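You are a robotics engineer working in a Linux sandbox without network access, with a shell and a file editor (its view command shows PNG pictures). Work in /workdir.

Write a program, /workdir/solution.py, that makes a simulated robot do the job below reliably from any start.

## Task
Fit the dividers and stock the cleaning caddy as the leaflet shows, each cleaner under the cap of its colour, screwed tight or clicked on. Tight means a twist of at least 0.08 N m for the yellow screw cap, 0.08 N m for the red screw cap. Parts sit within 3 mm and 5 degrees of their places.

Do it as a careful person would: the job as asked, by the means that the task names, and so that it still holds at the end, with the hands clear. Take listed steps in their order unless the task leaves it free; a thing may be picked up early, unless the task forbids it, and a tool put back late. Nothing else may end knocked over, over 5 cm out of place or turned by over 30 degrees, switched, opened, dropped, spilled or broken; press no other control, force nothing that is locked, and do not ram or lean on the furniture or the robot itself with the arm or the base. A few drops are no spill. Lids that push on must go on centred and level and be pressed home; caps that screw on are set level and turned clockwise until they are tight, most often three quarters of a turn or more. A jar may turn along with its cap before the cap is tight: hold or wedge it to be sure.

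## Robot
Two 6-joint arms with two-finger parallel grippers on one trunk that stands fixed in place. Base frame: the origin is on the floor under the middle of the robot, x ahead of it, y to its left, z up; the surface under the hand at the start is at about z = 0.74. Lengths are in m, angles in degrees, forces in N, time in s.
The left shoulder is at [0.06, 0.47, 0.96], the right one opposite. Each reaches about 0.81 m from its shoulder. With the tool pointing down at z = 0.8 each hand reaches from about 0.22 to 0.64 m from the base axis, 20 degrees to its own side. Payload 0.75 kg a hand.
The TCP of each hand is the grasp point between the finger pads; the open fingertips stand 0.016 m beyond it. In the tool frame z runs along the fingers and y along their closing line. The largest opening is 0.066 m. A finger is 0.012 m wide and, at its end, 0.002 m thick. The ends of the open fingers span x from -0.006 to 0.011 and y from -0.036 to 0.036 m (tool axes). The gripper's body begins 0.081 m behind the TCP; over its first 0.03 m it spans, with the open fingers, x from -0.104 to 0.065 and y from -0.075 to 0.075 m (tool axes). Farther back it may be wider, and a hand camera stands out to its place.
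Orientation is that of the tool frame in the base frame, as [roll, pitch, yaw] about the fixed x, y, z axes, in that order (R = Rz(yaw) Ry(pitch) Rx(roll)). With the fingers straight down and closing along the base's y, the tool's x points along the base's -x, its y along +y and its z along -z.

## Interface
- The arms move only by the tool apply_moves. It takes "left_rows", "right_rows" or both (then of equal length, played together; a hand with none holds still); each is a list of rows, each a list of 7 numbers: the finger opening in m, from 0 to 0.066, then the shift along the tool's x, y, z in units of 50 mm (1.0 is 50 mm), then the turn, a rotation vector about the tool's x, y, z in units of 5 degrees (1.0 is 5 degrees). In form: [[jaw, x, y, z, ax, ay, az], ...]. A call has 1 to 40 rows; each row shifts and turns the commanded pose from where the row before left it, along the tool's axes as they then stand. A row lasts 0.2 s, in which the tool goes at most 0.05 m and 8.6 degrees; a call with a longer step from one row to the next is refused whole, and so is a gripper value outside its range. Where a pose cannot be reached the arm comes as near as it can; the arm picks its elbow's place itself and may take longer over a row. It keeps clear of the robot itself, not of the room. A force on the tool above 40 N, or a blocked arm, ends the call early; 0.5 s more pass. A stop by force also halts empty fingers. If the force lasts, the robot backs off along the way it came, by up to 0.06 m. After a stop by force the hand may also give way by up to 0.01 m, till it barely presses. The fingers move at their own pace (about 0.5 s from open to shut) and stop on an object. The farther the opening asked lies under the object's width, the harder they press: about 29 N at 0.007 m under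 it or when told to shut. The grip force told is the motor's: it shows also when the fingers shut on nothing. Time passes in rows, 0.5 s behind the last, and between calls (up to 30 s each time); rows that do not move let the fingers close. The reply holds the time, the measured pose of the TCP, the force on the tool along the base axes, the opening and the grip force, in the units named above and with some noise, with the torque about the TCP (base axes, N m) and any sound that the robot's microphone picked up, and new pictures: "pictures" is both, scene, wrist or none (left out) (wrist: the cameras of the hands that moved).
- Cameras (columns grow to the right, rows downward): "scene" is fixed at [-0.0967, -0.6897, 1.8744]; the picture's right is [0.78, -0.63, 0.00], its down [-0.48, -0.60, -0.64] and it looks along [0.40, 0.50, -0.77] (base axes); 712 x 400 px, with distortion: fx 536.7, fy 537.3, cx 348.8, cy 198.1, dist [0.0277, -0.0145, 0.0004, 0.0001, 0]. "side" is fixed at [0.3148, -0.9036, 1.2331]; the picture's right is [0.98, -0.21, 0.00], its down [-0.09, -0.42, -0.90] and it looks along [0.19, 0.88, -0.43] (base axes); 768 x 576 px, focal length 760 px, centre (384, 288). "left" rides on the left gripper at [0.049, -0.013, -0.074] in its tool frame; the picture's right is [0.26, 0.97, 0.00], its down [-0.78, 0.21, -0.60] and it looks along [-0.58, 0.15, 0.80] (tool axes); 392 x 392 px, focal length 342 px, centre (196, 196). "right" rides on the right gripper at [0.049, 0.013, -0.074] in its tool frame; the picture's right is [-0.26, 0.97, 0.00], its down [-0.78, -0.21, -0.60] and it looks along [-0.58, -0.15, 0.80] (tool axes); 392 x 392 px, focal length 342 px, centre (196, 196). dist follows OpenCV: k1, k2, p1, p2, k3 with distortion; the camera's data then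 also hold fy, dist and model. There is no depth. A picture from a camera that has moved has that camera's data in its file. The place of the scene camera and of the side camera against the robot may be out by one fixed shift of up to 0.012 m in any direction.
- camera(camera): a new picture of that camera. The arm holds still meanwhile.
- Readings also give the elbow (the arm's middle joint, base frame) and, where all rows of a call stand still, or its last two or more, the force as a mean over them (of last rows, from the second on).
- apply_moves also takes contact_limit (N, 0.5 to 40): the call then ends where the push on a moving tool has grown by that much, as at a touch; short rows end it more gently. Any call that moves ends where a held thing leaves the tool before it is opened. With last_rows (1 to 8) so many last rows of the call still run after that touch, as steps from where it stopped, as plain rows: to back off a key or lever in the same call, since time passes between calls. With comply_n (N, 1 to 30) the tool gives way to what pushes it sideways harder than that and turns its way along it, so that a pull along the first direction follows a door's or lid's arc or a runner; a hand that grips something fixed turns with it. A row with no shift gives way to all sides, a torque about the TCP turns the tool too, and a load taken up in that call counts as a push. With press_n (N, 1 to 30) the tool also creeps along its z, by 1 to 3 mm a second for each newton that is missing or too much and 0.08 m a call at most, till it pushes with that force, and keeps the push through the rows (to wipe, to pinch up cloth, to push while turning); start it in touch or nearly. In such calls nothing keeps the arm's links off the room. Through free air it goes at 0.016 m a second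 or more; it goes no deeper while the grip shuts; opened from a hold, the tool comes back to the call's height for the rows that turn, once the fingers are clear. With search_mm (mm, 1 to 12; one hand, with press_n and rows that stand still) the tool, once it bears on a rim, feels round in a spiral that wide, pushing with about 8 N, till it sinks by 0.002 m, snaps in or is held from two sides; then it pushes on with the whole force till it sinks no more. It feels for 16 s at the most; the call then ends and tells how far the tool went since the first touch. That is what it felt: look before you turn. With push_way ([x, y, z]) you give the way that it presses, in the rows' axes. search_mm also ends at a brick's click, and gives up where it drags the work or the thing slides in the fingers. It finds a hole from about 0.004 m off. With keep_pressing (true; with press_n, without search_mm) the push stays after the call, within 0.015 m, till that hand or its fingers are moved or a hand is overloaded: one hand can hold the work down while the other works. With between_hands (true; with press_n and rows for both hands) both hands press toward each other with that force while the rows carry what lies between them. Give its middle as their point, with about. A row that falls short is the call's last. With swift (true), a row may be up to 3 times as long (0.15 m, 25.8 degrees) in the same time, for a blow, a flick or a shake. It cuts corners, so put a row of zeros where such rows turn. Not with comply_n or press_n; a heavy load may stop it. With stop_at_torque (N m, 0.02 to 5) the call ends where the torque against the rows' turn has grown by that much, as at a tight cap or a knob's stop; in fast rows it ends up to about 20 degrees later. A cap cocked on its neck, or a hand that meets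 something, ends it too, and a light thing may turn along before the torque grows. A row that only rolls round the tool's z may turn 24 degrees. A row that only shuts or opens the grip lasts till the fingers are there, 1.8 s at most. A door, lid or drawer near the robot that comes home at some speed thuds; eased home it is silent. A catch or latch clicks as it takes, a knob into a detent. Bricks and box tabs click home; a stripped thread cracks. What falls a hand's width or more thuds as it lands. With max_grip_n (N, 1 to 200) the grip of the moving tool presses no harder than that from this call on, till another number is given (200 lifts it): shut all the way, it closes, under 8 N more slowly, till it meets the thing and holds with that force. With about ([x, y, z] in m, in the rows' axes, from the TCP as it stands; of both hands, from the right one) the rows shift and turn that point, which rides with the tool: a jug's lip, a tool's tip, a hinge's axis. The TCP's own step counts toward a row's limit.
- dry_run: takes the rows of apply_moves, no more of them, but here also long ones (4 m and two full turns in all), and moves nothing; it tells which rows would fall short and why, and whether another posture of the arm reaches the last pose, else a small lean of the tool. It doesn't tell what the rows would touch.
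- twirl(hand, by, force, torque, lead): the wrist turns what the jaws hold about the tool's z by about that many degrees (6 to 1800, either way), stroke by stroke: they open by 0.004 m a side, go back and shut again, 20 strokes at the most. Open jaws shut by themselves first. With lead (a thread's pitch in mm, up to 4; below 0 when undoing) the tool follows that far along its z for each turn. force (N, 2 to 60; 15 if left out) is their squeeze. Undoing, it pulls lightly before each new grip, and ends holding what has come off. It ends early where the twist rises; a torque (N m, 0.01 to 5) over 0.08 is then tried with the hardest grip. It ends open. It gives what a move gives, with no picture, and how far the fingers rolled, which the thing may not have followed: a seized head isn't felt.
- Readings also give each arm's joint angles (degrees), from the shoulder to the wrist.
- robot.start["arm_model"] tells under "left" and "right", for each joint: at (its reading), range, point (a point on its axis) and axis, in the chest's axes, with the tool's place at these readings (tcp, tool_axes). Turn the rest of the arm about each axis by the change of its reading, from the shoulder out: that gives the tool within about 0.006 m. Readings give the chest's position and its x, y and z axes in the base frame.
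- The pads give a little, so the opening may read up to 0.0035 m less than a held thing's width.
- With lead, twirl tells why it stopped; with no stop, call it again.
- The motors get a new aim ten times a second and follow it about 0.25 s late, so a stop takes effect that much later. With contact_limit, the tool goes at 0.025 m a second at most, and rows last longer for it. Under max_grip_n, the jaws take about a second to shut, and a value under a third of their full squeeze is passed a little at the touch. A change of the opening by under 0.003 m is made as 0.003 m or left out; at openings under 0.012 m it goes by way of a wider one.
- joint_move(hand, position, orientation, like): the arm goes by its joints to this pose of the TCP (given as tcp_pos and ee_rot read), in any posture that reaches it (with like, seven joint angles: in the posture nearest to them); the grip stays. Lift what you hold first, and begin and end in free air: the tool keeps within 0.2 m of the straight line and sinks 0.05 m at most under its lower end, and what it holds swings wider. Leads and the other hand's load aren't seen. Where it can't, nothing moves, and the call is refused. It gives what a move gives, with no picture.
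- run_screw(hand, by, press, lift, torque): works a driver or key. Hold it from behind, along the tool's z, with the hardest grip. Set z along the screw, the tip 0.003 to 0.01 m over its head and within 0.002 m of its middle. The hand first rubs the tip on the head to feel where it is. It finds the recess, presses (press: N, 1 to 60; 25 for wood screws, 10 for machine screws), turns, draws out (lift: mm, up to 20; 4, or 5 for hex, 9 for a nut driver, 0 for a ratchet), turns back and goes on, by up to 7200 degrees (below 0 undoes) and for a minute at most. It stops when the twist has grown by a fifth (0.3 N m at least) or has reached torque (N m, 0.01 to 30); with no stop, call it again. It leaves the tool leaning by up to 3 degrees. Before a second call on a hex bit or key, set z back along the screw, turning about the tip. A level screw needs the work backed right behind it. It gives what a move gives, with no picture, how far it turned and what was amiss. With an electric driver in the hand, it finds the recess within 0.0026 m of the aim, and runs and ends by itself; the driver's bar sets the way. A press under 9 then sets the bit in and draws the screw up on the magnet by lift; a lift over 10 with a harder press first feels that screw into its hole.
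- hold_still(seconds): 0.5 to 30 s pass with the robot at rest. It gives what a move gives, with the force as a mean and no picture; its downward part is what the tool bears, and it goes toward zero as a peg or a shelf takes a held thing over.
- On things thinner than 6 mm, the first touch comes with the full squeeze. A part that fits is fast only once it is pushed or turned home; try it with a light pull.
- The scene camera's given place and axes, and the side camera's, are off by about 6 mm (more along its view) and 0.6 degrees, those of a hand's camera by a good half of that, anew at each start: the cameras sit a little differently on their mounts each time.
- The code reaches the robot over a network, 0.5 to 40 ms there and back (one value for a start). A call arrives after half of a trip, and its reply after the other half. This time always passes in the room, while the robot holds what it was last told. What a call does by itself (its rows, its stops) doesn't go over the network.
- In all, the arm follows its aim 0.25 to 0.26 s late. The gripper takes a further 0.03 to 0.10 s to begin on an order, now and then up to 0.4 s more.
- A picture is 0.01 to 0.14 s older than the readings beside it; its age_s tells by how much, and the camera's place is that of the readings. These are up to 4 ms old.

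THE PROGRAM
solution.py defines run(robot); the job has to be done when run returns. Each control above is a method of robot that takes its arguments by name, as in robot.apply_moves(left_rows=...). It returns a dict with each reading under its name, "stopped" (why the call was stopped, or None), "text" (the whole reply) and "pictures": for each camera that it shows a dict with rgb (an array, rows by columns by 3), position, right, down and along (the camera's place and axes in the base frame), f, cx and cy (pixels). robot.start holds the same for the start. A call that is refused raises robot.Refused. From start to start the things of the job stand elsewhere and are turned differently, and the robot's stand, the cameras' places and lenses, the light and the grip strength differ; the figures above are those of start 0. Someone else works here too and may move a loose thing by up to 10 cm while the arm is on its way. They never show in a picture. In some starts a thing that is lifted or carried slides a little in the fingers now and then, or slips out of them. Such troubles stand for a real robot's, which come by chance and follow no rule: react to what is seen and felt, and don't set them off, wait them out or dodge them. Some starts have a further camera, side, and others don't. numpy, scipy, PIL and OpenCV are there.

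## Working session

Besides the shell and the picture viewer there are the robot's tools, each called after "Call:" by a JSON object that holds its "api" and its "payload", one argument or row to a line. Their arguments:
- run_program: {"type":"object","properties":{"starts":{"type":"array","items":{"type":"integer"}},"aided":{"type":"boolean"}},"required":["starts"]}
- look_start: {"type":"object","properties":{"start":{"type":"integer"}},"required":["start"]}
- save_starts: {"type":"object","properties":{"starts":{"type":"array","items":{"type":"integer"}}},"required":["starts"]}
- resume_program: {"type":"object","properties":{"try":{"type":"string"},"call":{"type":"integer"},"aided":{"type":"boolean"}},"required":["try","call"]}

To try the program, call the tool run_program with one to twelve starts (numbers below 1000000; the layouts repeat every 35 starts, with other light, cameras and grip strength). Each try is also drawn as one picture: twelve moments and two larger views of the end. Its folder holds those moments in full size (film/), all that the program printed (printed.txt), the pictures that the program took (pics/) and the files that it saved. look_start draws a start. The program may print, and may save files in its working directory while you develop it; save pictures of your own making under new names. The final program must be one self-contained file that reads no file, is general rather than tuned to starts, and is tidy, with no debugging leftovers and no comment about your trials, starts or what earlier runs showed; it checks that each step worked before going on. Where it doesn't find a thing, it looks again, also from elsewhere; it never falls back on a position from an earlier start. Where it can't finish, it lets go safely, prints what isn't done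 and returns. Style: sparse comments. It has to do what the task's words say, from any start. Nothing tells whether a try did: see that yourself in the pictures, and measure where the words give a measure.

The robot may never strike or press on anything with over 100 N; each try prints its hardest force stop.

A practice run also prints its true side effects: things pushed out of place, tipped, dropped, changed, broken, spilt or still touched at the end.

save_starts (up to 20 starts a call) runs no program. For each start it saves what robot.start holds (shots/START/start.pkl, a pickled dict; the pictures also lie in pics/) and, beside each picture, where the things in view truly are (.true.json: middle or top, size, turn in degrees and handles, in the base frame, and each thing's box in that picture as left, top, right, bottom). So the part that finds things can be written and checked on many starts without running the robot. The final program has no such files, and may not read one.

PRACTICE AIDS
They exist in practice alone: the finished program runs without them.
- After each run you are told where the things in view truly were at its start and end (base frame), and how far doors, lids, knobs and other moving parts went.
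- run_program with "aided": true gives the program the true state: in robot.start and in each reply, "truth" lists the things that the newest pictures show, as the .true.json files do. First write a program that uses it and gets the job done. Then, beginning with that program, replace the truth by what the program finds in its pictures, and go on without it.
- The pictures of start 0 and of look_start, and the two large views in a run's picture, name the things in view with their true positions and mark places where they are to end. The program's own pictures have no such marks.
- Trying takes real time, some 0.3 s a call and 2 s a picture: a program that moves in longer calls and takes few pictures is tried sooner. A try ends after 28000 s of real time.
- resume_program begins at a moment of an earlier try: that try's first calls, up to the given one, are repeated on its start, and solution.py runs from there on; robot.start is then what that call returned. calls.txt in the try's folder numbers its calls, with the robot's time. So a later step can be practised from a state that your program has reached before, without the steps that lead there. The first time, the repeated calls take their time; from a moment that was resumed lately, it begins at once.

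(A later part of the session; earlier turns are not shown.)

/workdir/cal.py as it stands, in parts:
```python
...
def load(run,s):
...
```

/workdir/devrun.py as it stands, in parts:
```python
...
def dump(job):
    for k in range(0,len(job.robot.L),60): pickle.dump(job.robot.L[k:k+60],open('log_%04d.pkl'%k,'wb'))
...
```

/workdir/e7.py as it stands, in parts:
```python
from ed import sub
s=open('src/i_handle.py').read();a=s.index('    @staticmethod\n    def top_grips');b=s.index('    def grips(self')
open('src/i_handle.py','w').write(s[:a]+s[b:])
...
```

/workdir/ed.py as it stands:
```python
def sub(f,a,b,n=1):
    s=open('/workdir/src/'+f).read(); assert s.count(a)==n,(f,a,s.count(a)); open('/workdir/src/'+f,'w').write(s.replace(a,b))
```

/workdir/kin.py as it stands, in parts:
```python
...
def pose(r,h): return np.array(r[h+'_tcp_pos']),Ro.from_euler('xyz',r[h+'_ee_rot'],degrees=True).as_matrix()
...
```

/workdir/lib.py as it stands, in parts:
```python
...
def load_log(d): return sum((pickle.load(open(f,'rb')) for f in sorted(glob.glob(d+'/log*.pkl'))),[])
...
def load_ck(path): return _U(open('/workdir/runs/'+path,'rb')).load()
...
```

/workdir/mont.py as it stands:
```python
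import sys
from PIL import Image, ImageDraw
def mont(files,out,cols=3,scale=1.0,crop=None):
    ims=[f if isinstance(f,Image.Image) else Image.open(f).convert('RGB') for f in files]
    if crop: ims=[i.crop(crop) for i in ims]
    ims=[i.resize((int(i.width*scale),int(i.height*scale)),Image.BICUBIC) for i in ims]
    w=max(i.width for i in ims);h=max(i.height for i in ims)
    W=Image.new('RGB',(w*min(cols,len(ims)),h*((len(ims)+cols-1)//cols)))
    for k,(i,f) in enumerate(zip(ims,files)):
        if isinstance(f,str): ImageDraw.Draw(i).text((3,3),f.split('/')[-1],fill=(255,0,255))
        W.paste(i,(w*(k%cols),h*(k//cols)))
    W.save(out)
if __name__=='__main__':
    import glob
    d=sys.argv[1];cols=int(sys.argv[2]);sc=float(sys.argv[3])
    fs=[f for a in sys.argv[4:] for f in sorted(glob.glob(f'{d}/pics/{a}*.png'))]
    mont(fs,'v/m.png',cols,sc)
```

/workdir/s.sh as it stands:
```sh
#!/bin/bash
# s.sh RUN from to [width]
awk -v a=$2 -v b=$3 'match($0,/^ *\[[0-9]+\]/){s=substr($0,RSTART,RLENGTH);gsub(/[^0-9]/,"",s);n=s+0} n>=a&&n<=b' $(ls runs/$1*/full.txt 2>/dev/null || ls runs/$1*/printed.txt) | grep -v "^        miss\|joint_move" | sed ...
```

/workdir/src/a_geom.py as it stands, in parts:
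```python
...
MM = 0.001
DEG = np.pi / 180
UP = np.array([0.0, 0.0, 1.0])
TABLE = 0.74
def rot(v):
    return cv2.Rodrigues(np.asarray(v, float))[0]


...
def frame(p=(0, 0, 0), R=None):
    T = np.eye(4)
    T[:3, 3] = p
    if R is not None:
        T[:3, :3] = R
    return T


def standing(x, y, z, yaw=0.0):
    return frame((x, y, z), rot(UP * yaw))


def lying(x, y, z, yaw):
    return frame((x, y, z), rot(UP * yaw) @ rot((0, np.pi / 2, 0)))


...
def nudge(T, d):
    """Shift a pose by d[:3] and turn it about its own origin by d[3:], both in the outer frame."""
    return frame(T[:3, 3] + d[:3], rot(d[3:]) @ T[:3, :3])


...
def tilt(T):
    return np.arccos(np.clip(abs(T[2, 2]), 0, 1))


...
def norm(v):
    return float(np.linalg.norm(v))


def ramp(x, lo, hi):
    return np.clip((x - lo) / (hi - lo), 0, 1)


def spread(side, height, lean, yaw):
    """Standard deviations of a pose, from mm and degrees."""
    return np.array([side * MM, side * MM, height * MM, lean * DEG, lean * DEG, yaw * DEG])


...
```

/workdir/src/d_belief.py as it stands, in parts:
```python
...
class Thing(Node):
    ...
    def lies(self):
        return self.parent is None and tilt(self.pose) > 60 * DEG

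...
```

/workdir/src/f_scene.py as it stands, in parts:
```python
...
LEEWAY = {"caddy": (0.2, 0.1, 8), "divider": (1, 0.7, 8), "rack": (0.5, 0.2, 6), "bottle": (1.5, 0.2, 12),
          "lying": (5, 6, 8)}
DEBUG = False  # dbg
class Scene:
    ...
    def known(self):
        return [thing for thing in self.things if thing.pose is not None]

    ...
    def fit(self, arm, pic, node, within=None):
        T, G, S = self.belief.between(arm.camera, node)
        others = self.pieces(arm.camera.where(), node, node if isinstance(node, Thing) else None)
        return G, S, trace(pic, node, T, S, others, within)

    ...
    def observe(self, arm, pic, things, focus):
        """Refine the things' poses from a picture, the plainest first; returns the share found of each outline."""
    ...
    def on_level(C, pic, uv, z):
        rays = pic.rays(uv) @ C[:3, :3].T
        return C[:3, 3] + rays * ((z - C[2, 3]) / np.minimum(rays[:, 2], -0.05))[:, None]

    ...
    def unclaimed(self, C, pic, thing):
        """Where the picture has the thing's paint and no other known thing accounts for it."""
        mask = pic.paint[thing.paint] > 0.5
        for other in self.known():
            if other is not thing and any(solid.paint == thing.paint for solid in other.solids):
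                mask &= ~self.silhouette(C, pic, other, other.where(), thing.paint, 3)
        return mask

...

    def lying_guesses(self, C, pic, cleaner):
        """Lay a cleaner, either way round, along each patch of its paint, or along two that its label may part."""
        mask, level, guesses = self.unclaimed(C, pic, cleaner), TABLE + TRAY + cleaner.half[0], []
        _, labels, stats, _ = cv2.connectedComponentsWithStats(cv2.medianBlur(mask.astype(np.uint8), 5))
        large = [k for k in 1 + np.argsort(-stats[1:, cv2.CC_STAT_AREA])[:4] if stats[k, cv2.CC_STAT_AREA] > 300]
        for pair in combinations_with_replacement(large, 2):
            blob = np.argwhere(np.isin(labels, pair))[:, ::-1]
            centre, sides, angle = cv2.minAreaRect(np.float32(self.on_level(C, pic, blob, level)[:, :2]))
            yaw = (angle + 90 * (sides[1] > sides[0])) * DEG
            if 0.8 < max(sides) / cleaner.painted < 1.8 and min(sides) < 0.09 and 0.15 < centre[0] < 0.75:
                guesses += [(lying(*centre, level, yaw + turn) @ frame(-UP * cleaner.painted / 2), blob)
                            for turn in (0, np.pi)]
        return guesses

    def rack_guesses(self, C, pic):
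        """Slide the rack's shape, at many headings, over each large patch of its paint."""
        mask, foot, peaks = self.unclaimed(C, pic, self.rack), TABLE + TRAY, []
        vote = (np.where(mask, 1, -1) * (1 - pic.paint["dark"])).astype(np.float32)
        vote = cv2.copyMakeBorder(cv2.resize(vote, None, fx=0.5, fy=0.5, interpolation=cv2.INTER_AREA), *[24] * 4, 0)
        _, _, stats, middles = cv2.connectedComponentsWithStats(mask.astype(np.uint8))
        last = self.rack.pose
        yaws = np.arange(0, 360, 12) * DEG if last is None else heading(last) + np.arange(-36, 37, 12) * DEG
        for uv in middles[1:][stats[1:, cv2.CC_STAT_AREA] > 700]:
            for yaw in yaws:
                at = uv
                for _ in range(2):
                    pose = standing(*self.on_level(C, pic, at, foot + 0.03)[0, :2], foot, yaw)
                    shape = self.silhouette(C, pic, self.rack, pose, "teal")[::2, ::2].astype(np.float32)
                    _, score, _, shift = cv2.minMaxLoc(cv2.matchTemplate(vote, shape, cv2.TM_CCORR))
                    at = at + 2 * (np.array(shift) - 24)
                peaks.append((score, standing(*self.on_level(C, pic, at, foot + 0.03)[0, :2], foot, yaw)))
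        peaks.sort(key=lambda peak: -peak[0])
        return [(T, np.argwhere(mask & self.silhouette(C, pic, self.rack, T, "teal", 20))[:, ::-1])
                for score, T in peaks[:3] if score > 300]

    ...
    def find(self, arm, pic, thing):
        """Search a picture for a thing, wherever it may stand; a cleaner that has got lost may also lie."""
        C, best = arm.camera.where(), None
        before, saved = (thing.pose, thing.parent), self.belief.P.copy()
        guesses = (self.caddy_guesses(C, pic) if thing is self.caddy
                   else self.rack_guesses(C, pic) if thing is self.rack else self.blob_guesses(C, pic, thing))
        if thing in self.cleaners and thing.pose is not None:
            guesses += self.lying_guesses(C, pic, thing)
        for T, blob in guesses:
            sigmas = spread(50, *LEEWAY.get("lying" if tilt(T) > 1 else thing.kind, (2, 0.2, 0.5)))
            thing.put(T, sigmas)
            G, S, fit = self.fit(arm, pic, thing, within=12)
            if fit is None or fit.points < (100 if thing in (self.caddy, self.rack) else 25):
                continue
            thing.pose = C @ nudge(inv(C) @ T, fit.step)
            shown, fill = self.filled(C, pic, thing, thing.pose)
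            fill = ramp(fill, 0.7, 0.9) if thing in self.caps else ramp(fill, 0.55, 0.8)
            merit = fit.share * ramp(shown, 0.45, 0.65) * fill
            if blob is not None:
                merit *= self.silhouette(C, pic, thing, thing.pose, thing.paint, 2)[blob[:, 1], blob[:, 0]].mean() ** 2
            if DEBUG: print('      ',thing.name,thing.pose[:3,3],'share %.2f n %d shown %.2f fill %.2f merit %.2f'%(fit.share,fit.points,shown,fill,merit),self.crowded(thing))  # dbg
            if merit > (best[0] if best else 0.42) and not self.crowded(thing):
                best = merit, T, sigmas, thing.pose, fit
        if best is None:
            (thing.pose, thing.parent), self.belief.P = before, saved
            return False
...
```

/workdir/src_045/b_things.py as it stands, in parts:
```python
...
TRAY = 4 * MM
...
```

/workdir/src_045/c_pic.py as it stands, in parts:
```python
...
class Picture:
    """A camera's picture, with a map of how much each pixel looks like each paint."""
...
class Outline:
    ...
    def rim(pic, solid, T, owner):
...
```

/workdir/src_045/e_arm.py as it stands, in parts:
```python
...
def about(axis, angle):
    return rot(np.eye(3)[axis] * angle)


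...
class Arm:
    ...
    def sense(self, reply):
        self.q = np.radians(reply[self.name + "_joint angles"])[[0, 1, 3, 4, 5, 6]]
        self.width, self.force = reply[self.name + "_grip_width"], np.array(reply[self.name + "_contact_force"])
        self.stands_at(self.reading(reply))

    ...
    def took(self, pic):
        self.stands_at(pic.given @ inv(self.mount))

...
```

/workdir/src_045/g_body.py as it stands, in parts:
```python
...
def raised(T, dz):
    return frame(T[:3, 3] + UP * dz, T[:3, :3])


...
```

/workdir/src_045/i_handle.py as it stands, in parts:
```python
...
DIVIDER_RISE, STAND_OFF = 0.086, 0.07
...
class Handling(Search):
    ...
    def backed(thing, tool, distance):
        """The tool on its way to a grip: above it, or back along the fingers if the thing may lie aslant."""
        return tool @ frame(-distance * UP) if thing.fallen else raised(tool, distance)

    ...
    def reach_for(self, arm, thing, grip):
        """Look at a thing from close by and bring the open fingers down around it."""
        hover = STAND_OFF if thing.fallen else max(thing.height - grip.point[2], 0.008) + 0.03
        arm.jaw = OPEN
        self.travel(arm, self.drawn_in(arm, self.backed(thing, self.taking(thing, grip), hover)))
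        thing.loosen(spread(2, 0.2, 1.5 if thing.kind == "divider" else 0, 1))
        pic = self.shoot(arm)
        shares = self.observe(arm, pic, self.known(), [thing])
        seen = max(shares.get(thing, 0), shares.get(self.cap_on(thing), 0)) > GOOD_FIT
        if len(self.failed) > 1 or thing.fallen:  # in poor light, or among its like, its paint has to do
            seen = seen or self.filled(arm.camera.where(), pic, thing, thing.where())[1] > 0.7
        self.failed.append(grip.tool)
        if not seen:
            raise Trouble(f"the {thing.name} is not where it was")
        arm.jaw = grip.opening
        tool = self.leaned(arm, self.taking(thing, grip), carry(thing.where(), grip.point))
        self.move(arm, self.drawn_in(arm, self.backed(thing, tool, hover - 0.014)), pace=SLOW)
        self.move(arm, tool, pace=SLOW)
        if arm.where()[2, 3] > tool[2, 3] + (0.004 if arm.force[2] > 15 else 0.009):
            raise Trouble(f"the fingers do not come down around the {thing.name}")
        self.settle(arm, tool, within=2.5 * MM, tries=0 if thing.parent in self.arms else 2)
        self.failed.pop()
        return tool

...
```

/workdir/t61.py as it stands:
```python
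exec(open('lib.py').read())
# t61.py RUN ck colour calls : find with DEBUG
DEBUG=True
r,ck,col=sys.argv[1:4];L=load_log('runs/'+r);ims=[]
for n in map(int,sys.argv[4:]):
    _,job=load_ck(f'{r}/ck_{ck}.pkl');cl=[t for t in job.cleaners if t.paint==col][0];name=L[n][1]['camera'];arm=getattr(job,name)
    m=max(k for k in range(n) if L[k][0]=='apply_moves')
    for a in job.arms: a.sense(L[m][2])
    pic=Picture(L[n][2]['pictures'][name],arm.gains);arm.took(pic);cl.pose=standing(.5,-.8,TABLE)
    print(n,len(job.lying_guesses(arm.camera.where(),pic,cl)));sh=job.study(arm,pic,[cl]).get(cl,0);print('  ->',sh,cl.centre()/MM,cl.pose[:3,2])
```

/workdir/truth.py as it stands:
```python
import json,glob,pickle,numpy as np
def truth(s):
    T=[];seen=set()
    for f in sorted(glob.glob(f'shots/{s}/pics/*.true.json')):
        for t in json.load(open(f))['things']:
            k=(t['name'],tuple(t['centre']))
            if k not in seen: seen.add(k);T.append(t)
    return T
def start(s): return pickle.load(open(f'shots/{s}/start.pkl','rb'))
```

Call:
{"api": "run_program", "payload": {
  "starts": [4052,4053,4054,4066],
  "aided": true
}}

```text
start 4052: the program ran to its end; ended at 1266 s after 882 calls; force stops 0; side effects: none; picture: runs/049_start4052/film.png
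truly, at the start (base frame, m): cleaning caddy middle [0.504, -0.113, 0.771], turned 165.0 degrees; long divider middle [0.718, 0.17, 0.772], turned -90.0 degrees; short divider middle [0.678, 0.17, 0.772], turned -90.0 degrees; short divider middle [0.638, 0.17, 0.772], turned -90.0 degrees; yellow bottle middle [0.535, -0.449, 0.8], turned -92.0 degrees; blue can middle [0.539, -0.289, 0.807], turned -92.0 degrees; orange can middle [0.633, -0.371, 0.807], turned -92.0 degrees; green shaker middle [0.631, -0.451, 0.792], turned -92.0 degrees; purple shaker middle [0.635, -0.291, 0.792], turned -92.0 degrees; red bottle middle [0.537, -0.369, 0.8], turned -92.0 degrees; yellow screw cap middle [0.466, 0.334, 0.749], turned -10.0 degrees; blue spray cap middle [0.576, 0.092, 0.76], turned -90.0 degrees; orange spray cap middle [0.498, 0.209, 0.76], turned -173.0 degrees; green shaker lid middle [0.576, 0.17, 0.751], turned -90.0 degrees; purple shaker lid middle [0.498, 0.092, 0.751], turned -90.0 degrees; red screw cap middle [0.576, 0.248, 0.753], turned -90.0 degrees
truly, at the end (base frame, m): cleaning caddy middle [0.295, 0.029, 0.771], turned -91.0 degrees; long divider middle [0.718, 0.17, 0.772], turned -90.0 degrees; short divider middle [0.678, 0.17, 0.772], turned -90.0 degrees; short divider middle [0.638, 0.17, 0.772], turned -90.0 degrees; yellow bottle middle [0.329, 0.097, 0.8], turned 90.0 degrees; blue can middle [0.333, 0.029, 0.807], turned -125.0 degrees; orange can middle [0.327, -0.04, 0.807], turned -38.0 degrees; green shaker middle [0.263, 0.099, 0.792], turned -56.0 degrees; purple shaker middle [0.261, 0.029, 0.792], turned -174.0 degrees; red bottle middle [0.259, -0.04, 0.8], turned 88.0 degrees; yellow screw cap middle [0.466, 0.334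, 0.749], turned -10.0 degrees; blue spray cap middle [0.576, 0.092, 0.76], turned -90.0 degrees; orange spray cap middle [0.498, 0.209, 0.76], turned -173.0 degrees; green shaker lid middle [0.576, 0.17, 0.751], turned -90.0 degrees; purple shaker lid middle [0.498, 0.092, 0.751], turned -90.0 degrees; red screw cap middle [0.576, 0.248, 0.753], turned -90.0 degrees
DROP yellow ([0.445, -0.382, 0.775], 96) 46
DROP yellow ([0.56, -0.423, 0.8], 0) 94
DROP blue ([0.216, -0.449, 0.765], 90) 146
DROP blue ([0.368, -0.407, 0.765], 90) 246
DROP orange ([0.358, -0.235, 0.765], 90) 328
DROP orange ([0.444, -0.254, 0.765], 90) 375
DROP green ([0.426, -0.446, 0.788], 0) 451
DROP green ([0.373, -0.261, 0.767], 90) 478
DROP purple ([0.449, -0.42, 0.776], 78) 553
DROP purple ([0.219, -0.503, 0.767], 90) 615
DROP red ([0.566, -0.343, 0.771], 90) 765
DROP red ([0.526, -0.448, 0.771], 90) 814
{'TEST drop': 12, 'the purple shaker is not where it was': 1, 'stopped on the way: stopped in row 27 (right hand): the held ': 1}

start 4053: the program ran to its end; ended at 1173 s after 974 calls; force stops 0; side effects: none; picture: runs/049_start4053/film.png
truly, at the start (base frame, m): cleaning caddy middle [0.555, -0.136, 0.771], turned 171.0 degrees; long divider middle [0.668, 0.17, 0.772], turned -90.0 degrees; short divider middle [0.628, 0.17, 0.772], turned -90.0 degrees; short divider middle [0.588, 0.17, 0.772], turned -90.0 degrees; yellow bottle middle [0.492, -0.455, 0.8], turned -90.0 degrees; blue can middle [0.492, -0.295, 0.807], turned -90.0 degrees; orange can middle [0.588, -0.375, 0.807], turned -90.0 degrees; green shaker middle [0.588, -0.455, 0.792], turned -90.0 degrees; purple shaker middle [0.588, -0.295, 0.792], turned -90.0 degrees; red bottle middle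 [0.492, -0.375, 0.8], turned -90.0 degrees; yellow screw cap middle [0.446, 0.161, 0.753], turned -63.0 degrees; blue spray cap middle [0.526, 0.092, 0.76], turned -90.0 degrees; orange spray cap middle [0.433, 0.337, 0.756], turned -58.0 degrees; green shaker lid middle [0.526, 0.17, 0.751], turned -90.0 degrees; purple shaker lid middle [0.448, 0.092, 0.751], turned -90.0 degrees; red screw cap middle [0.526, 0.248, 0.753], turned -90.0 degrees
truly, at the end (base frame, m): cleaning caddy middle [0.3, 0.027, 0.771], turned -90.0 degrees; long divider middle [0.668, 0.17, 0.772], turned -90.0 degrees; short divider middle [0.628, 0.17, 0.772], turned -90.0 degrees; short divider middle [0.588, 0.17, 0.772], turned -90.0 degrees; yellow bottle middle [0.346, -0.458, 0.767], turned -69.0 degrees; blue can middle [0.335, 0.029, 0.807], turned -165.0 degrees; orange can middle [0.294, -0.355, 0.765], turned 44.0 degrees; green shaker middle [0.268, 0.096, 0.792], turned 175.0 degrees; purple shaker middle [0.501, -0.116, 0.767], turned 39.0 degrees; red bottle middle [0.442, -0.207, 0.767], turned 7.0 degrees; yellow screw cap middle [0.446, 0.161, 0.753], turned -63.0 degrees; blue spray cap middle [0.526, 0.092, 0.76], turned -90.0 degrees; orange spray cap middle [0.433, 0.337, 0.756], turned -58.0 degrees; green shaker lid middle [0.526, 0.17, 0.751], turned -90.0 degrees; purple shaker lid middle [0.448, 0.092, 0.751], turned -90.0 degrees; red screw cap middle [0.526, 0.248, 0.753], turned -90.0 degrees
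DROP yellow ([0.328, -0.242, 0.767], 90) 46
DROP yellow ([0.407, -0.417, 0.805], 19) 94
=== stock yellow bottle False call 250
DROP blue ([0.523, -0.317, 0.769], 90) 272
DROP blue ([0.383, -0.213, 0.765], 90) 339
DROP orange ([0.346, -0.305, 0.765], 90) 413
=== stock orange can False call 558
DROP green ([0.393, -0.142, 0.788], 0) 580
DROP green ([0.405, -0.178, 0.788], 0) 622
DROP purple ([0.501, -0.116, 0.767], 90) 673
=== stock purple shaker False call 802
DROP red ([0.4, -0.243, 0.796], 0) 824
DROP red ([0.442, -0.207, 0.767], 90) 851
=== stock red bottle False call 964
{'TEST drop': 10, 'the yellow bottle is not where it was': 7, 'the orange can is not where it was': 8, 'the green shaker is not where it was': 1, 'no grip on the purple shaker is in reach': 8, 'no grip on the red bottle is in reach': 7}

start 4054: the program ran to its end; ended at 1594 s after 1259 calls; force stops 0; side effects: cleaner green on the floor; picture: runs/049_start4054/film.png
truly, at the start (base frame, m): cleaning caddy middle [0.448, -0.096, 0.771], turned -148.0 degrees; long divider middle [0.668, 0.17, 0.772], turned -90.0 degrees; short divider middle [0.628, 0.17, 0.772], turned -90.0 degrees; short divider middle [0.588, 0.17, 0.772], turned -90.0 degrees; yellow bottle middle [0.492, -0.455, 0.8], turned -90.0 degrees; blue can middle [0.492, -0.295, 0.807], turned -90.0 degrees; orange can middle [0.588, -0.375, 0.807], turned -90.0 degrees; green shaker middle [0.588, -0.455, 0.792], turned -90.0 degrees; purple shaker middle [0.588, -0.295, 0.792], turned -90.0 degrees; red bottle middle [0.492, -0.375, 0.8], turned -90.0 degrees; yellow screw cap middle [0.448, 0.17, 0.753], turned -90.0 degrees; blue spray cap middle [0.526, 0.092, 0.76], turned -90.0 degrees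; orange spray cap middle [0.448, 0.248, 0.76], turned -90.0 degrees; green shaker lid middle [0.526, 0.17, 0.751], turned -90.0 degrees; purple shaker lid middle [0.448, 0.092, 0.751], turned -90.0 degrees; red screw cap middle [0.526, 0.248, 0.753], turned -90.0 degrees
truly, at the end (base frame, m): cleaning caddy middle [0.297, 0.035, 0.771], turned -92.0 degrees; long divider middle [0.668, 0.17, 0.772], turned -90.0 degrees; short divider middle [0.628, 0.17, 0.772], turned -90.0 degrees; short divider middle [0.588, 0.17, 0.772], turned -90.0 degrees; yellow bottle middle [0.332, 0.101, 0.8], turned -1.0 degrees; blue can middle [0.587, 0.011, 0.765], turned 68.0 degrees; orange can middle [0.329, -0.032, 0.807], turned 142.0 degrees; green shaker middle [0.235, -0.498, 0.027], turned 17.0 degrees; purple shaker middle [0.263, 0.035, 0.792], turned 111.0 degrees; red bottle middle [0.26, -0.033, 0.8], turned 179.0 degrees; yellow screw cap middle [0.448, 0.17, 0.753], turned -90.0 degrees; blue spray cap middle [0.526, 0.092, 0.76], turned -90.0 degrees; orange spray cap middle [0.448, 0.248, 0.76], turned -90.0 degrees; green shaker lid middle [0.526, 0.17, 0.751], turned -90.0 degrees; purple shaker lid middle [0.448, 0.092, 0.751], turned -90.0 degrees; red screw cap middle [0.526, 0.248, 0.753], turned -90.0 degrees
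DROP yellow ([0.322, -0.381, 0.767], 90) 46
DROP yellow ([0.559, -0.175, 0.796], 0) 112
DROP blue ([0.377, -0.122, 0.765], 90) 171
DROP blue ([0.587, 0.011, 0.765], 90) 219
=== stock blue can False call 334
DROP orange ([0.238, -0.216, 0.765], 90) 356
DROP orange ([0.426, -0.146, 0.765], 90) 403
DROP green ([0.235, -0.498, 0.027], 90) 479
=== stock green shaker False call 1064
DROP purple ([0.524, -0.174, 0.788], 0) 1088
DROP purple ([0.608, -0.158, 0.767], 90) 1115
DROP red ([0.487, -0.386, 0.8], 0) 1187
DROP red ([0.547, -0.29, 0.8], 0) 1215
{'TEST drop': 11, 'the yellow bottle is not where it was': 1, 'no grip on the blue can is in reach': 7, 'the green shaker cannot be found': 8}

start 4066: the program ran to its end; ended at 1142 s after 884 calls; force stops 0; side effects: none; picture: runs/049_start4066/film.png
truly, at the start (base frame, m): cleaning caddy middle [0.505, -0.151, 0.771], turned -94.0 degrees; long divider middle [0.668, 0.12, 0.772], turned -90.0 degrees; short divider middle [0.628, 0.12, 0.772], turned -90.0 degrees; short divider middle [0.588, 0.12, 0.772], turned -90.0 degrees; yellow bottle middle [0.48, -0.504, 0.8], turned -89.0 degrees; blue can middle [0.477, -0.344, 0.807], turned -89.0 degrees; orange can middle [0.574, -0.422, 0.807], turned -89.0 degrees; green shaker middle [0.576, -0.502, 0.792], turned -89.0 degrees; purple shaker middle [0.573, -0.342, 0.792], turned -89.0 degrees; red bottle middle [0.478, -0.424, 0.8], turned -89.0 degrees; yellow screw cap middle [0.448, 0.12, 0.753], turned -90.0 degrees; blue spray cap middle [0.526, 0.042, 0.76], turned -90.0 degrees; orange spray cap middle [0.448, 0.198, 0.76], turned -90.0 degrees; green shaker lid middle [0.526, 0.12, 0.751], turned -90.0 degrees; purple shaker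 lid middle [0.448, 0.042, 0.751], turned -90.0 degrees; red screw cap middle [0.526, 0.198, 0.753], turned -90.0 degrees
truly, at the end (base frame, m): cleaning caddy middle [0.299, 0.026, 0.771], turned -90.0 degrees; long divider middle [0.668, 0.12, 0.772], turned -90.0 degrees; short divider middle [0.628, 0.12, 0.772], turned -90.0 degrees; short divider middle [0.588, 0.12, 0.772], turned -90.0 degrees; yellow bottle middle [0.333, 0.093, 0.8], turned -180.0 degrees; blue can middle [0.21, -0.191, 0.765], turned -24.0 degrees; orange can middle [0.333, -0.041, 0.807], turned -86.0 degrees; green shaker middle [0.264, 0.096, 0.792], turned 39.0 degrees; purple shaker middle [0.264, 0.025, 0.792], turned -62.0 degrees; red bottle middle [0.454, -0.335, 0.776], turned 92.0 degrees; yellow screw cap middle [0.448, 0.12, 0.753], turned -90.0 degrees; blue spray cap middle [0.526, 0.042, 0.76], turned -90.0 degrees; orange spray cap middle [0.448, 0.198, 0.76], turned -90.0 degrees; green shaker lid middle [0.526, 0.12, 0.751], turned -90.0 degrees; purple shaker lid middle [0.448, 0.042, 0.751], turned -90.0 degrees; red screw cap middle [0.526, 0.198, 0.753], turned -90.0 degrees
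DROP yellow ([0.396, -0.236, 0.767], 90) 46
DROP yellow ([0.354, -0.414, 0.796], 0) 93
DROP blue ([0.401, -0.187, 0.765], 90) 151
DROP blue ([0.211, -0.191, 0.765], 90) 198
=== stock blue can False call 338
DROP orange ([0.386, -0.413, 0.803], 0) 362
DROP orange ([0.288, -0.201, 0.765], 90) 390
DROP green ([0.445, -0.179, 0.767], 90) 465
DROP green ([0.352, -0.432, 0.788], 0) 512
DROP purple ([0.333, -0.156, 0.767], 90) 571
DROP purple ([0.586, -0.169, 0.767], 90) 620
DROP red ([0.61, -0.277, 0.777], 84) 715
DROP red ([0.454, -0.335, 0.776], 99) 765
=== stock red bottle False call 874
{'TEST drop': 12, 'no grip on the blue can is in reach': 7, 'the purple shaker is not where it was': 1, 'the red bottle does not lie as it seemed to': 7}
```

```bash
cd /workdir && f(){ ./s.sh 049_start$1 $2 $3 190 | sed -E "s/($4|short|long)[a-z_]*:[0-9.]+ ?//g; s/(\.[0-9])[0-9]{5,}/\1/g" | grep -v "^\[" | grep -v "TRUE.*\(cap\|lid\)"; }; f 4053 100 160 'blue|red|purple|orange|green'; echo; f 4053 420 452 'blue|red|purple|yellow|green'; echo; f 4066 770 800 'blue|purple|yellow|green|orange'
```

```text
 [105] right sees yellow_cap:0.95 caddy:0.64 
 [107] right sees yellow_bot:0.36
 [109] right sees yellow_bot:0.39
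 [111] right sees yellow_bot:0.27 
 [113] right sees yellow_bot:0.28
 [115] right sees yellow_bot:0.22
 [117] right sees caddy:1.00 
 [119] right sees caddy:0.97 
 [121] right sees caddy:0.97 
 [123] right sees 
 [125] right sees yellow_bot:0.58
grip yellow bottle [ 0.00 0.00 75.00] cost 38 [-179.97 15.00 -57.41]
 [127] right sees caddy:0.99 yellow_bot:0.06 
trouble: the yellow bottle is not where it was
 TRUE yellow bottle [0.407, -0.417, 0.805] yaw=-55.0 tilt=19 foot_top_z=[0.74, 0.87]
 [138] right sees yellow_cap:0.91 caddy:0.62 
 [140] right sees yellow_bot:0.38
 [142] right sees yellow_bot:0.16
 [144] right sees yellow_bot:0.22
 [146] right sees yellow_bot:0.24
 refit yellow bottle 0.03 -> 0.58 [ 15.69 -14.68 -9.73 -0.46 2.19 -4.12]
 [148] right sees yellow_bot:0.58
grip yellow bottle [ 0.00 0.00 75.00] cost 41 [-179.93 35.32 -142.67]
 [150] right sees 
trouble: the yellow bottle is not where it was
 TRUE yellow bottle [0.407, -0.417, 0.805] yaw=-55.0 tilt=19 foot_top_z=[0.74, 0.87]

 [424] right sees orange_cap:0.79 caddy:0.54
 [426] right sees orange_can:0.21
 [428] right sees orange_can:0.63 
 ends True 0.0 [341.75 -303.93 762.60] [ -0.70 0.71 0.07]
 TRUE orange can [0.346, -0.305, 0.765] yaw=-136.0 tilt=90 foot_top_z=[0.73, 0.8]
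 righting 15 [ 0.00 0.00 60.00] 44.9 41.1 [ 0.33 -0.27 0.74] 0.0 [ 56.28 31.11 125.85 -63.25 52.57 146.84] [ 21.61 12.93 147.93 113.33 28.28 22.47]
 [431] right sees 
trouble: the orange can is not where it was
 TRUE orange can [0.346, -0.305, 0.765] yaw=-136.0 tilt=90 foot_top_z=[0.73, 0.8]
 [442] right sees orange_cap:0.81 caddy:0.55
 [444] right sees orange_can:0.93 
 [446] right sees orange_can:0.67 
 ends True 0.0 [341.77 -304.15 762.37] [ -0.71 0.70 0.07]
 TRUE orange can [0.346, -0.305, 0.765] yaw=-136.0 tilt=90 foot_top_z=[0.73, 0.8]
 righting 15 [ 0.00 0.00 60.00] 45.0 41.2 [ 0.33 -0.27 0.74] 0.0 [ 56.27 31.18 125.86 -63.44 52.50 146.93] [ 21.52 13.03 147.83 113.24 28.45 22.41]
 [449] right sees 
trouble: the orange can is not where it was
 TRUE orange can [0.346, -0.305, 0.765] yaw=-136.0 tilt=90 foot_top_z=[0.73, 0.8]

 [777] right sees red_cap:1.00 cadd
 [779] right sees red_bottle:0.07
 [781] right sees red_bottle:0.35
trouble: the red bottle does not lie as it seemed to
 TRUE red bottle [0.454, -0.335, 0.776] yaw=92.0 tilt=99 foot_top_z=[0.74, 0.812]
 [792] right sees red_cap:1.00 cadd
 [794] right sees red_bottle:0.56
 [796] right sees red_bottle:0.35
trouble: the red bottle does not lie as it seemed to
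 TRUE red bottle [0.454, -0.335, 0.776] yaw=92.0 tilt=99 foot_top_z=[0.74, 0.812]
```

```bash
cd /workdir && python3 - <<'E'
from mont import mont
fs=[f'runs/049_start{r}/ov/{c}r.jpg' for r,c in ((4053,107),(4053,428),(4053,431),(4066,779),(4066,781),(4066,794))]
mont(fs,'v/m.png',3,0.8)
E
ls runs/049_start4066/ck* | tail -1; python3 t61.py 049_start4066 $(ls runs/049_start4066/ck* | tail -1 | sed 's/.*ck_//;s/.pkl//') red 779 781 794; grep -E "trouble|TRUE yellow bottle|righting" runs/049_start4053/full.txt | sed -n 6,24p | cut -c1-110
```

```text
runs/049_start4066/ck_701.pkl
779 2
       red bottle [  0.44  -0.30   0.74] share 0.36 n 93 shown 1.00 fill 1.00 merit 0.15 False
       red bottle [  0.46  -0.30   0.74] share 0.13 n 93 shown 1.00 fill 0.84 merit 0.05 False
       red bottle [  0.46  -0.30   0.74] share 0.20 n 87 shown 1.00 fill 1.00 merit 0.09 False
       red bottle [  0.77  -0.33   0.74] share 0.42 n 50 shown 0.95 fill 0.00 merit 0.00 False
       red bottle [  0.69  -0.32   0.74] share 0.06 n 69 shown 1.00 fill 0.00 merit 0.00 False
       red bottle [  0.74  -0.29   0.74] share 0.16 n 62 shown 1.00 fill 0.00 merit 0.00 False
       red bottle [  0.68  -0.19   0.74] share 0.13 n 70 shown 1.00 fill 0.00 merit 0.00 False
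       red bottle [  0.71  -0.15   0.74] share 0.10 n 66 shown 1.00 fill 0.00 merit 0.00 False
       red bottle [  0.71  -0.20   0.74] share 0.10 n 67 shown 1.00 fill 0.00 merit 0.00 False
       red bottle [  0.46  -0.36   0.77] share 0.60 n 91 shown 1.00 fill 0.73 merit 0.40 False
       red bottle [  0.46  -0.27   0.77] share 0.63 n 87 shown 1.00 fill 1.00 merit 0.63 False
  -> 1.0 [458.95 -326.44 774.65] [  0.02  -1.00   0.04]
781 0
       red bottle [  0.42  -0.37   0.74] share 0.25 n 125 shown 1.00 fill 1.00 merit 0.21 False
       red bottle [  0.44  -0.35   0.74] share 0.03 n 112 shown 1.00 fill 0.67 merit 0.02 False
       red bottle [  0.46  -0.34   0.74] share 0.18 n 106 shown 1.00 fill 0.00 merit 0.00 False
  -> 0 [500.00 -800.00 795.40] [ -0.00  -0.00   1.00]
794 2
       red bottle [  0.44  -0.31   0.74] share 0.24 n 78 shown 1.00 fill 1.00 merit 0.10 False
       red bottle [  0.46  -0.33   0.74] share 0.20 n 79 shown 1.00 fill 1.00 merit 0.09 False
       red bottle [  0.46  -0.31   0.74] share 0.14 n 79 shown 1.00 fill 1.00 merit 0.07 False
       red bottle [  0.77  -0.33   0.75] share 0.58 n 31 shown 0.61 fill 0.00 merit 0.00 False
       red bottle [  0.77  -0.33   0.75] share 0.67 n 30 shown 0.61 fill 0.00 merit 0.00 False
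       red bottle [  0.77  -0.33   0.74] share 0.53 n 32 shown 0.60 fill 0.00 merit 0.00 False
       red bottle [  0.72  -0.20   0.74] share 0.07 n 41 shown 0.82 fill 0.00 merit 0.00 False
       red bottle [  0.68  -0.16   0.74] share 0.10 n 51 shown 0.97 fill 0.00 merit 0.00 False
       red bottle [  0.70  -0.20   0.74] share 0.12 n 50 shown 0.93 fill 0.00 merit 0.00 False
       red bottle [  0.46  -0.36   0.77] share 0.55 n 78 shown 1.00 fill 0.20 merit 0.10 False
       red bottle [  0.46  -0.27   0.78] share 0.75 n 75 shown 1.00 fill 1.00 merit 0.75 False
  -> 1.0 [462.11 -328.65 769.55] [  0.07  -0.99  -0.13]
      TRUE yellow bottle [0.336, -0.272, 0.796] yaw=-91.0 tilt=0 foot_top_z=[0.74, 0.852]
trouble: TEST drop
      TRUE yellow bottle [0.407, -0.417, 0.805] yaw=-55.0 tilt=19 foot_top_z=[0.74, 0.87]
trouble: the yellow bottle is not where it was
      TRUE yellow bottle [0.407, -0.417, 0.805] yaw=-55.0 tilt=19 foot_top_z=[0.74, 0.87]
trouble: the yellow bottle is not where it was
      TRUE yellow bottle [0.407, -0.417, 0.805] yaw=-55.0 tilt=19 foot_top_z=[0.74, 0.87]
trouble: the yellow bottle is not where it was
      TRUE yellow bottle [0.407, -0.417, 0.805] yaw=-55.0 tilt=19 foot_top_z=[0.74, 0.87]
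trouble: the yellow bottle is not where it was
      TRUE yellow bottle [0.407, -0.417, 0.805] yaw=-55.0 tilt=19 foot_top_z=[0.74, 0.87]
trouble: the yellow bottle is not where it was
      TRUE yellow bottle [0.407, -0.417, 0.805] yaw=-55.0 tilt=19 foot_top_z=[0.74, 0.87]
trouble: the yellow bottle is not where it was
      TRUE yellow bottle [0.407, -0.417, 0.805] yaw=-55.0 tilt=19 foot_top_z=[0.74, 0.87]
trouble: the yellow bottle is not where it was
      TRUE yellow bottle [0.407, -0.417, 0.805] yaw=-55.0 tilt=19 foot_top_z=[0.74, 0.87]
trouble: TEST drop
   righting 90 [  0.00   0.00  60.00] 29.999999999999964 32.444511003842095 [  0.33  -0.33   0.76] 90.0 [ 31.7
```

View /workdir/v/m.png

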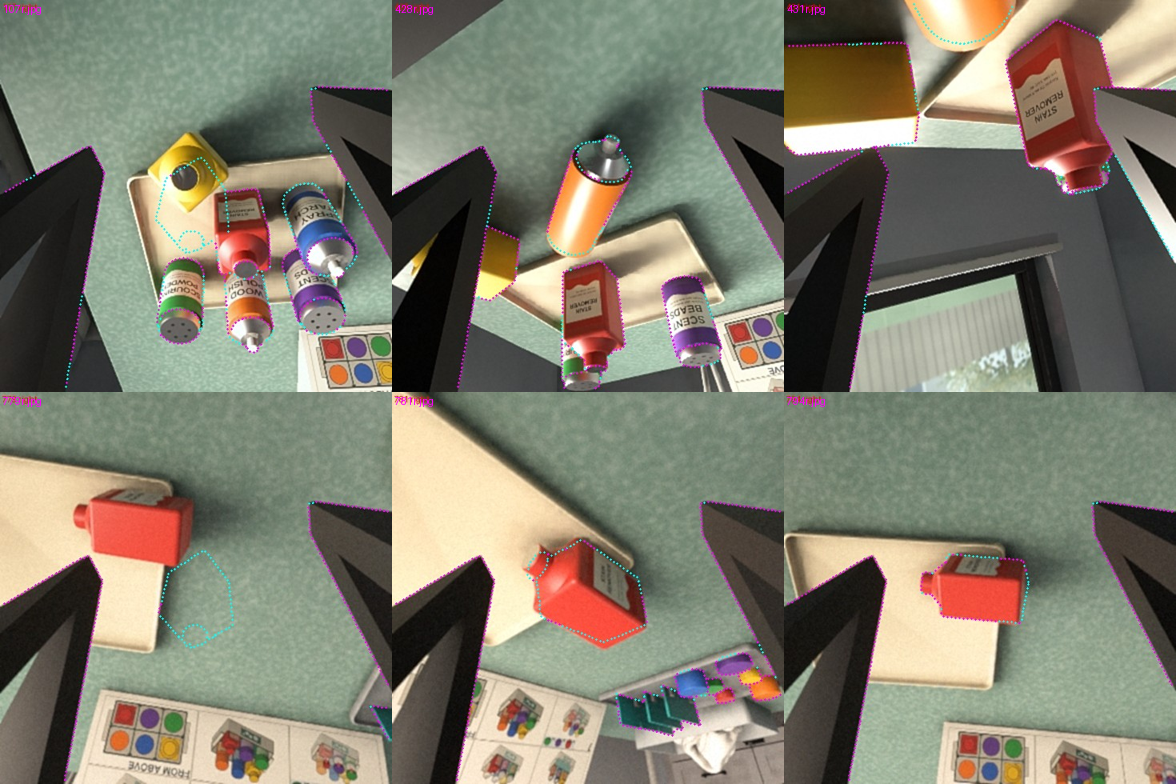

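```bash
cd /workdir && cat > t62.py <<'E'
# collects the seek views after each test drop -> v/lost.pkl
exec(open('lib.py').read())
import re
out=[]
for d in sorted(glob.glob('runs/04[89]_*')+glob.glob('runs/05*_*')):
    if not os.path.exists(d+'/full.txt'): continue
    txt=open(d+'/full.txt').read();L=None;cks=sorted(int(f.split('ck_')[1][:-4]) for f in glob.glob(d+'/ck_*'))
    for m in re.finditer(r'DROP (\w+) \((\[.*?\]), (\d+)\) (\d+)',txt):
        col,c,tl,n0=m[1],eval(m[2]),int(m[3]),int(m[4])
        if c[2]<.7: continue
        L=L or load_log(d);ck=max(k for k in cks if k<n0);views=[]
        for n in range(n0+1,min(n0+45,len(L))):
            if L[n][0]=='camera' and L[n][1].get('camera')=='right':
                t=[t for t in L[n][2].get('truth',()) if t['name'].startswith(col) and 'cap' not in t['name'] and 'lid' not in t['name']]
                p=L[n][2]['pictures']['right']
                if t and norm(np.array(t[0]['centre'])-c)<.003 and norm(np.array(p['position'])-c)>.2:
                    k=max(k for k in range(n) if L[k][0]=='apply_moves');views.append((n,p,L[k][2]))
        out.append((d[5:],ck,col,c,tl,views[:4]))
pickle.dump(out,open('v/lost.pkl','wb'));print(len(out),sum(len(o[-1]) for o in out))
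E
python3 t62.py; nproc; cat > t63.py <<'E'
exec(open('lib.py').read())
from multiprocessing import Pool
import io,contextlib
cv2.setNumThreads(1)
C=pickle.load(open('v/lost.pkl','rb'))
def one(i):
    r,ck,col,c,tl,views=C[i];res=[]
    for n,p,rep in views:
        _,job=load_ck(f'{r}/ck_{ck:03d}.pkl');cl=[t for t in job.cleaners if t.paint==col][0];arm=job.right
        for a in job.arms: a.sense(rep)
        pic=Picture(p,arm.gains);arm.took(pic);cl.pose=standing(.5,-.8,TABLE)
        with contextlib.redirect_stdout(io.StringIO()): job.observe(arm,pic,job.known(),job.things)
        if job.find(arm,pic,cl):
            f=job.fit(arm,pic,cl)[2];res.append((np.arccos(cl.pose[2,2])/DEG,f.share if f else 0))
        else: res.append(None)
    return res
sel=[i for i,c in enumerate(C) if len(sys.argv)<2 or c[4] not in (0,90)]
R=Pool().map(one,sel);tot=[0,0,0]
for i,res in zip(sel,R):
    r,ck,col,c,tl,views=C[i];k=[0 if x is None else 1 if min(abs(x[0]-tl),abs(180-x[0]-tl))<8 else 2 for x in res]
    for j in k: tot[j]+=1
    if tl not in (0,90) or 2 in k or 1 not in k: print(r[-4:],views[0][0] if views else '',col,tl,' '.join('-' if x is None else '%.0f/%.2f'%x for x in res))
print('missed, right, wrong',tot)
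E
export OMP_NUM_THREADS=1; time python3 t63.py
```

```text
68 202
2
4050 371 orange 90 - - - -
4051 488 green 90 - - - -
4052 57 yellow 96 - 95/0.86 -
4052 157 blue 90 - - - -
4052 564 purple 78 - 96/0.96 - 101/0.98
4052 626 purple 90 - - - -
4053 105 yellow 19 - - - -
4066 210 blue 90 - - - -
4066 582 purple 90 79/0.91 - 90/0.90 90/0.88
4066 726 red 84 - - 84/0.94 84/0.87
4066 777 red 99 - 88/0.65 - -
missed, right, wrong [100, 101, 1]
real	0m20.630s
user	0m38.753s
sys	0m0.287s
```

```bash
cd /workdir && export OMP_NUM_THREADS=1; cp src/f_scene.py v/f_scene.bak; python3 - <<'E'
from ed import sub
sub('f_scene.py','''                guesses += [(lying(*centre, level, yaw + turn) @ frame(-UP * cleaner.painted / 2), blob)
                            for turn in (0, np.pi)]''','''                for turn, slope in product((0, np.pi), (0, 10, -10)):
                    T = lying(*centre, level + 0.4 * MM * abs(slope), yaw + turn) @ frame(R=about(1, slope * DEG))
                    guesses.append((T @ frame(-UP * cleaner.painted / 2), blob))''')
sub('f_scene.py','''            guesses += self.lying_guesses(C, pic, thing)
''','''            guesses += [(nudge(T @ frame(thing.middle), np.r_[UP * 5 * MM, about(2, way * DEG)[0] * 15 * DEG])
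                         @ frame(-thing.middle), blob) for T, blob in guesses for way in range(0, 360, 90)]
            guesses += self.lying_guesses(C, pic, thing)
''')
sub('f_scene.py','"lying" if tilt(T) > 1 else','"lying" if tilt(T) > DEG else')
E
time python3 t63.py
```

```text
4050 371 orange 90 - - - -
4051 488 green 90 13/0.58 - - -
4051 618 purple 90 - 91/0.95 75/0.67 91/1.00
4052 57 yellow 96 - 95/0.86 -
4052 157 blue 90 - - - -
4052 564 purple 78 - 100/0.98 - 100/0.98
4052 626 purple 90 - - - -
4053 105 yellow 19 - 18/0.88 18/0.81 19/0.88
4066 210 blue 90 - - - -
4066 726 red 84 - - 84/0.94 84/0.89
4066 777 red 99 - 100/0.88 - -
missed, right, wrong [95, 105, 2]
real	0m46.216s
user	1m29.013s
sys	0m0.394s
```

```bash
cd /workdir && export OMP_NUM_THREADS=1; cp v/f_scene.bak src/f_scene.py; python3 - <<'E'
from ed import sub
s=open('src/f_scene.py').read()
a=s.index('    def lying_guesses');b=s.index('    def rack_guesses')
s=s[:a]+'''    def lying_guesses(self, C, pic, cleaner):
        """Lay a cleaner, either way round, along each patch of its paint, or along two that its label may part."""
        mask, level = self.unclaimed(C, pic, cleaner), TABLE + TRAY + cleaner.half[0]
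        _, labels, stats, _ = cv2.connectedComponentsWithStats(cv2.medianBlur(mask.astype(np.uint8), 5))
        large = [k for k in 1 + np.argsort(-stats[1:, cv2.CC_STAT_AREA])[:4] if stats[k, cv2.CC_STAT_AREA] > 300]
        for pair in combinations_with_replacement(large, 2):
            blob = np.argwhere(np.isin(labels, pair))[:, ::-1]
            centre, sides, angle = cv2.minAreaRect(np.float32(self.on_level(C, pic, blob, level)[:, :2]))
            if 0.8 < max(sides) / cleaner.painted < 1.8 and min(sides) < 0.09 and 0.15 < centre[0] < 0.75:
                for yaw in np.radians([angle, angle + 180]) + np.pi / 2 * (sides[1] > sides[0]):
                    yield lying(*centre, level, yaw) @ frame(-UP * cleaner.painted / 2), blob

    def fallen_guesses(self, C, pic, cleaner, upright):
        """A cleaner that has fallen may lie; and standing or lying, it may be propped on its tray's rim."""
        def propped(T, turn):
            return frame(5 * MM * UP) @ T @ frame(cleaner.middle, rot(turn)) @ frame(-cleaner.middle)

        flat = list(self.lying_guesses(C, pic, cleaner))
        return (flat + [(propped(T, (0, slope * DEG, 0)), blob) for T, blob in flat for slope in (10, -10)]
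                + [(propped(T, np.eye(3)[axis] * slope * DEG), blob)
                   for T, blob in upright for axis, slope in product((0, 1), (15, -15))])

'''+s[b:]
open('src/f_scene.py','w').write(s)
sub('f_scene.py','guesses += self.lying_guesses(C, pic, thing)','guesses += self.fallen_guesses(C, pic, thing, guesses)')
sub('f_scene.py','''            sigmas = spread(50, *LEEWAY.get("lying" if tilt(T) > 1 else thing.kind, (2, 0.2, 0.5)))''','''            fallen = tilt(T) > DEG
            sigmas = spread(50, *LEEWAY.get("fallen" if fallen else thing.kind, (2, 0.2, 0.5)))''')
sub('f_scene.py','"lying": (5, 6, 8)','"fallen": (5, 6, 8)')
sub('f_scene.py','merit = fit.share * ramp(shown, 0.45, 0.65) * fill','merit = fit.share * ramp(shown, 0.45, 0.65) * fill * (0.72 if fallen else 1)')
sub('f_scene.py','a cleaner that has got lost may also lie.','a cleaner that has got lost may have fallen.')
sub('i_handle.py','''        return tool @ frame(-distance * UP) if thing.fallen else raised(tool, distance)''','''        return tool @ frame(-distance * UP) if thing.fallen or thing.lies() else raised(tool, distance)''')
sub('i_handle.py','''        hover = STAND_OFF if thing.fallen else max''','''        hover = STAND_OFF if thing.fallen or thing.lies() else max''')
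E
time python3 t63.py; python3 build.py devrun.py x10.py
```

```text
4050 371 orange 90 - - - -
4051 488 green 90 13/0.58 - - -
4052 57 yellow 96 - 95/0.86 -
4052 157 blue 90 - - - -
4052 564 purple 78 - 101/0.98 - 100/0.98
4052 626 purple 90 - - - -
4053 105 yellow 19 - 18/0.88 - 19/0.87
4066 210 blue 90 - - - -
4066 726 red 84 - - 84/0.94 84/0.88
4066 777 red 99 - 100/0.88 - -
missed, right, wrong [99, 102, 1]
2703 lines
real	0m47.864s
user	1m32.099s
sys	0m0.349s
```

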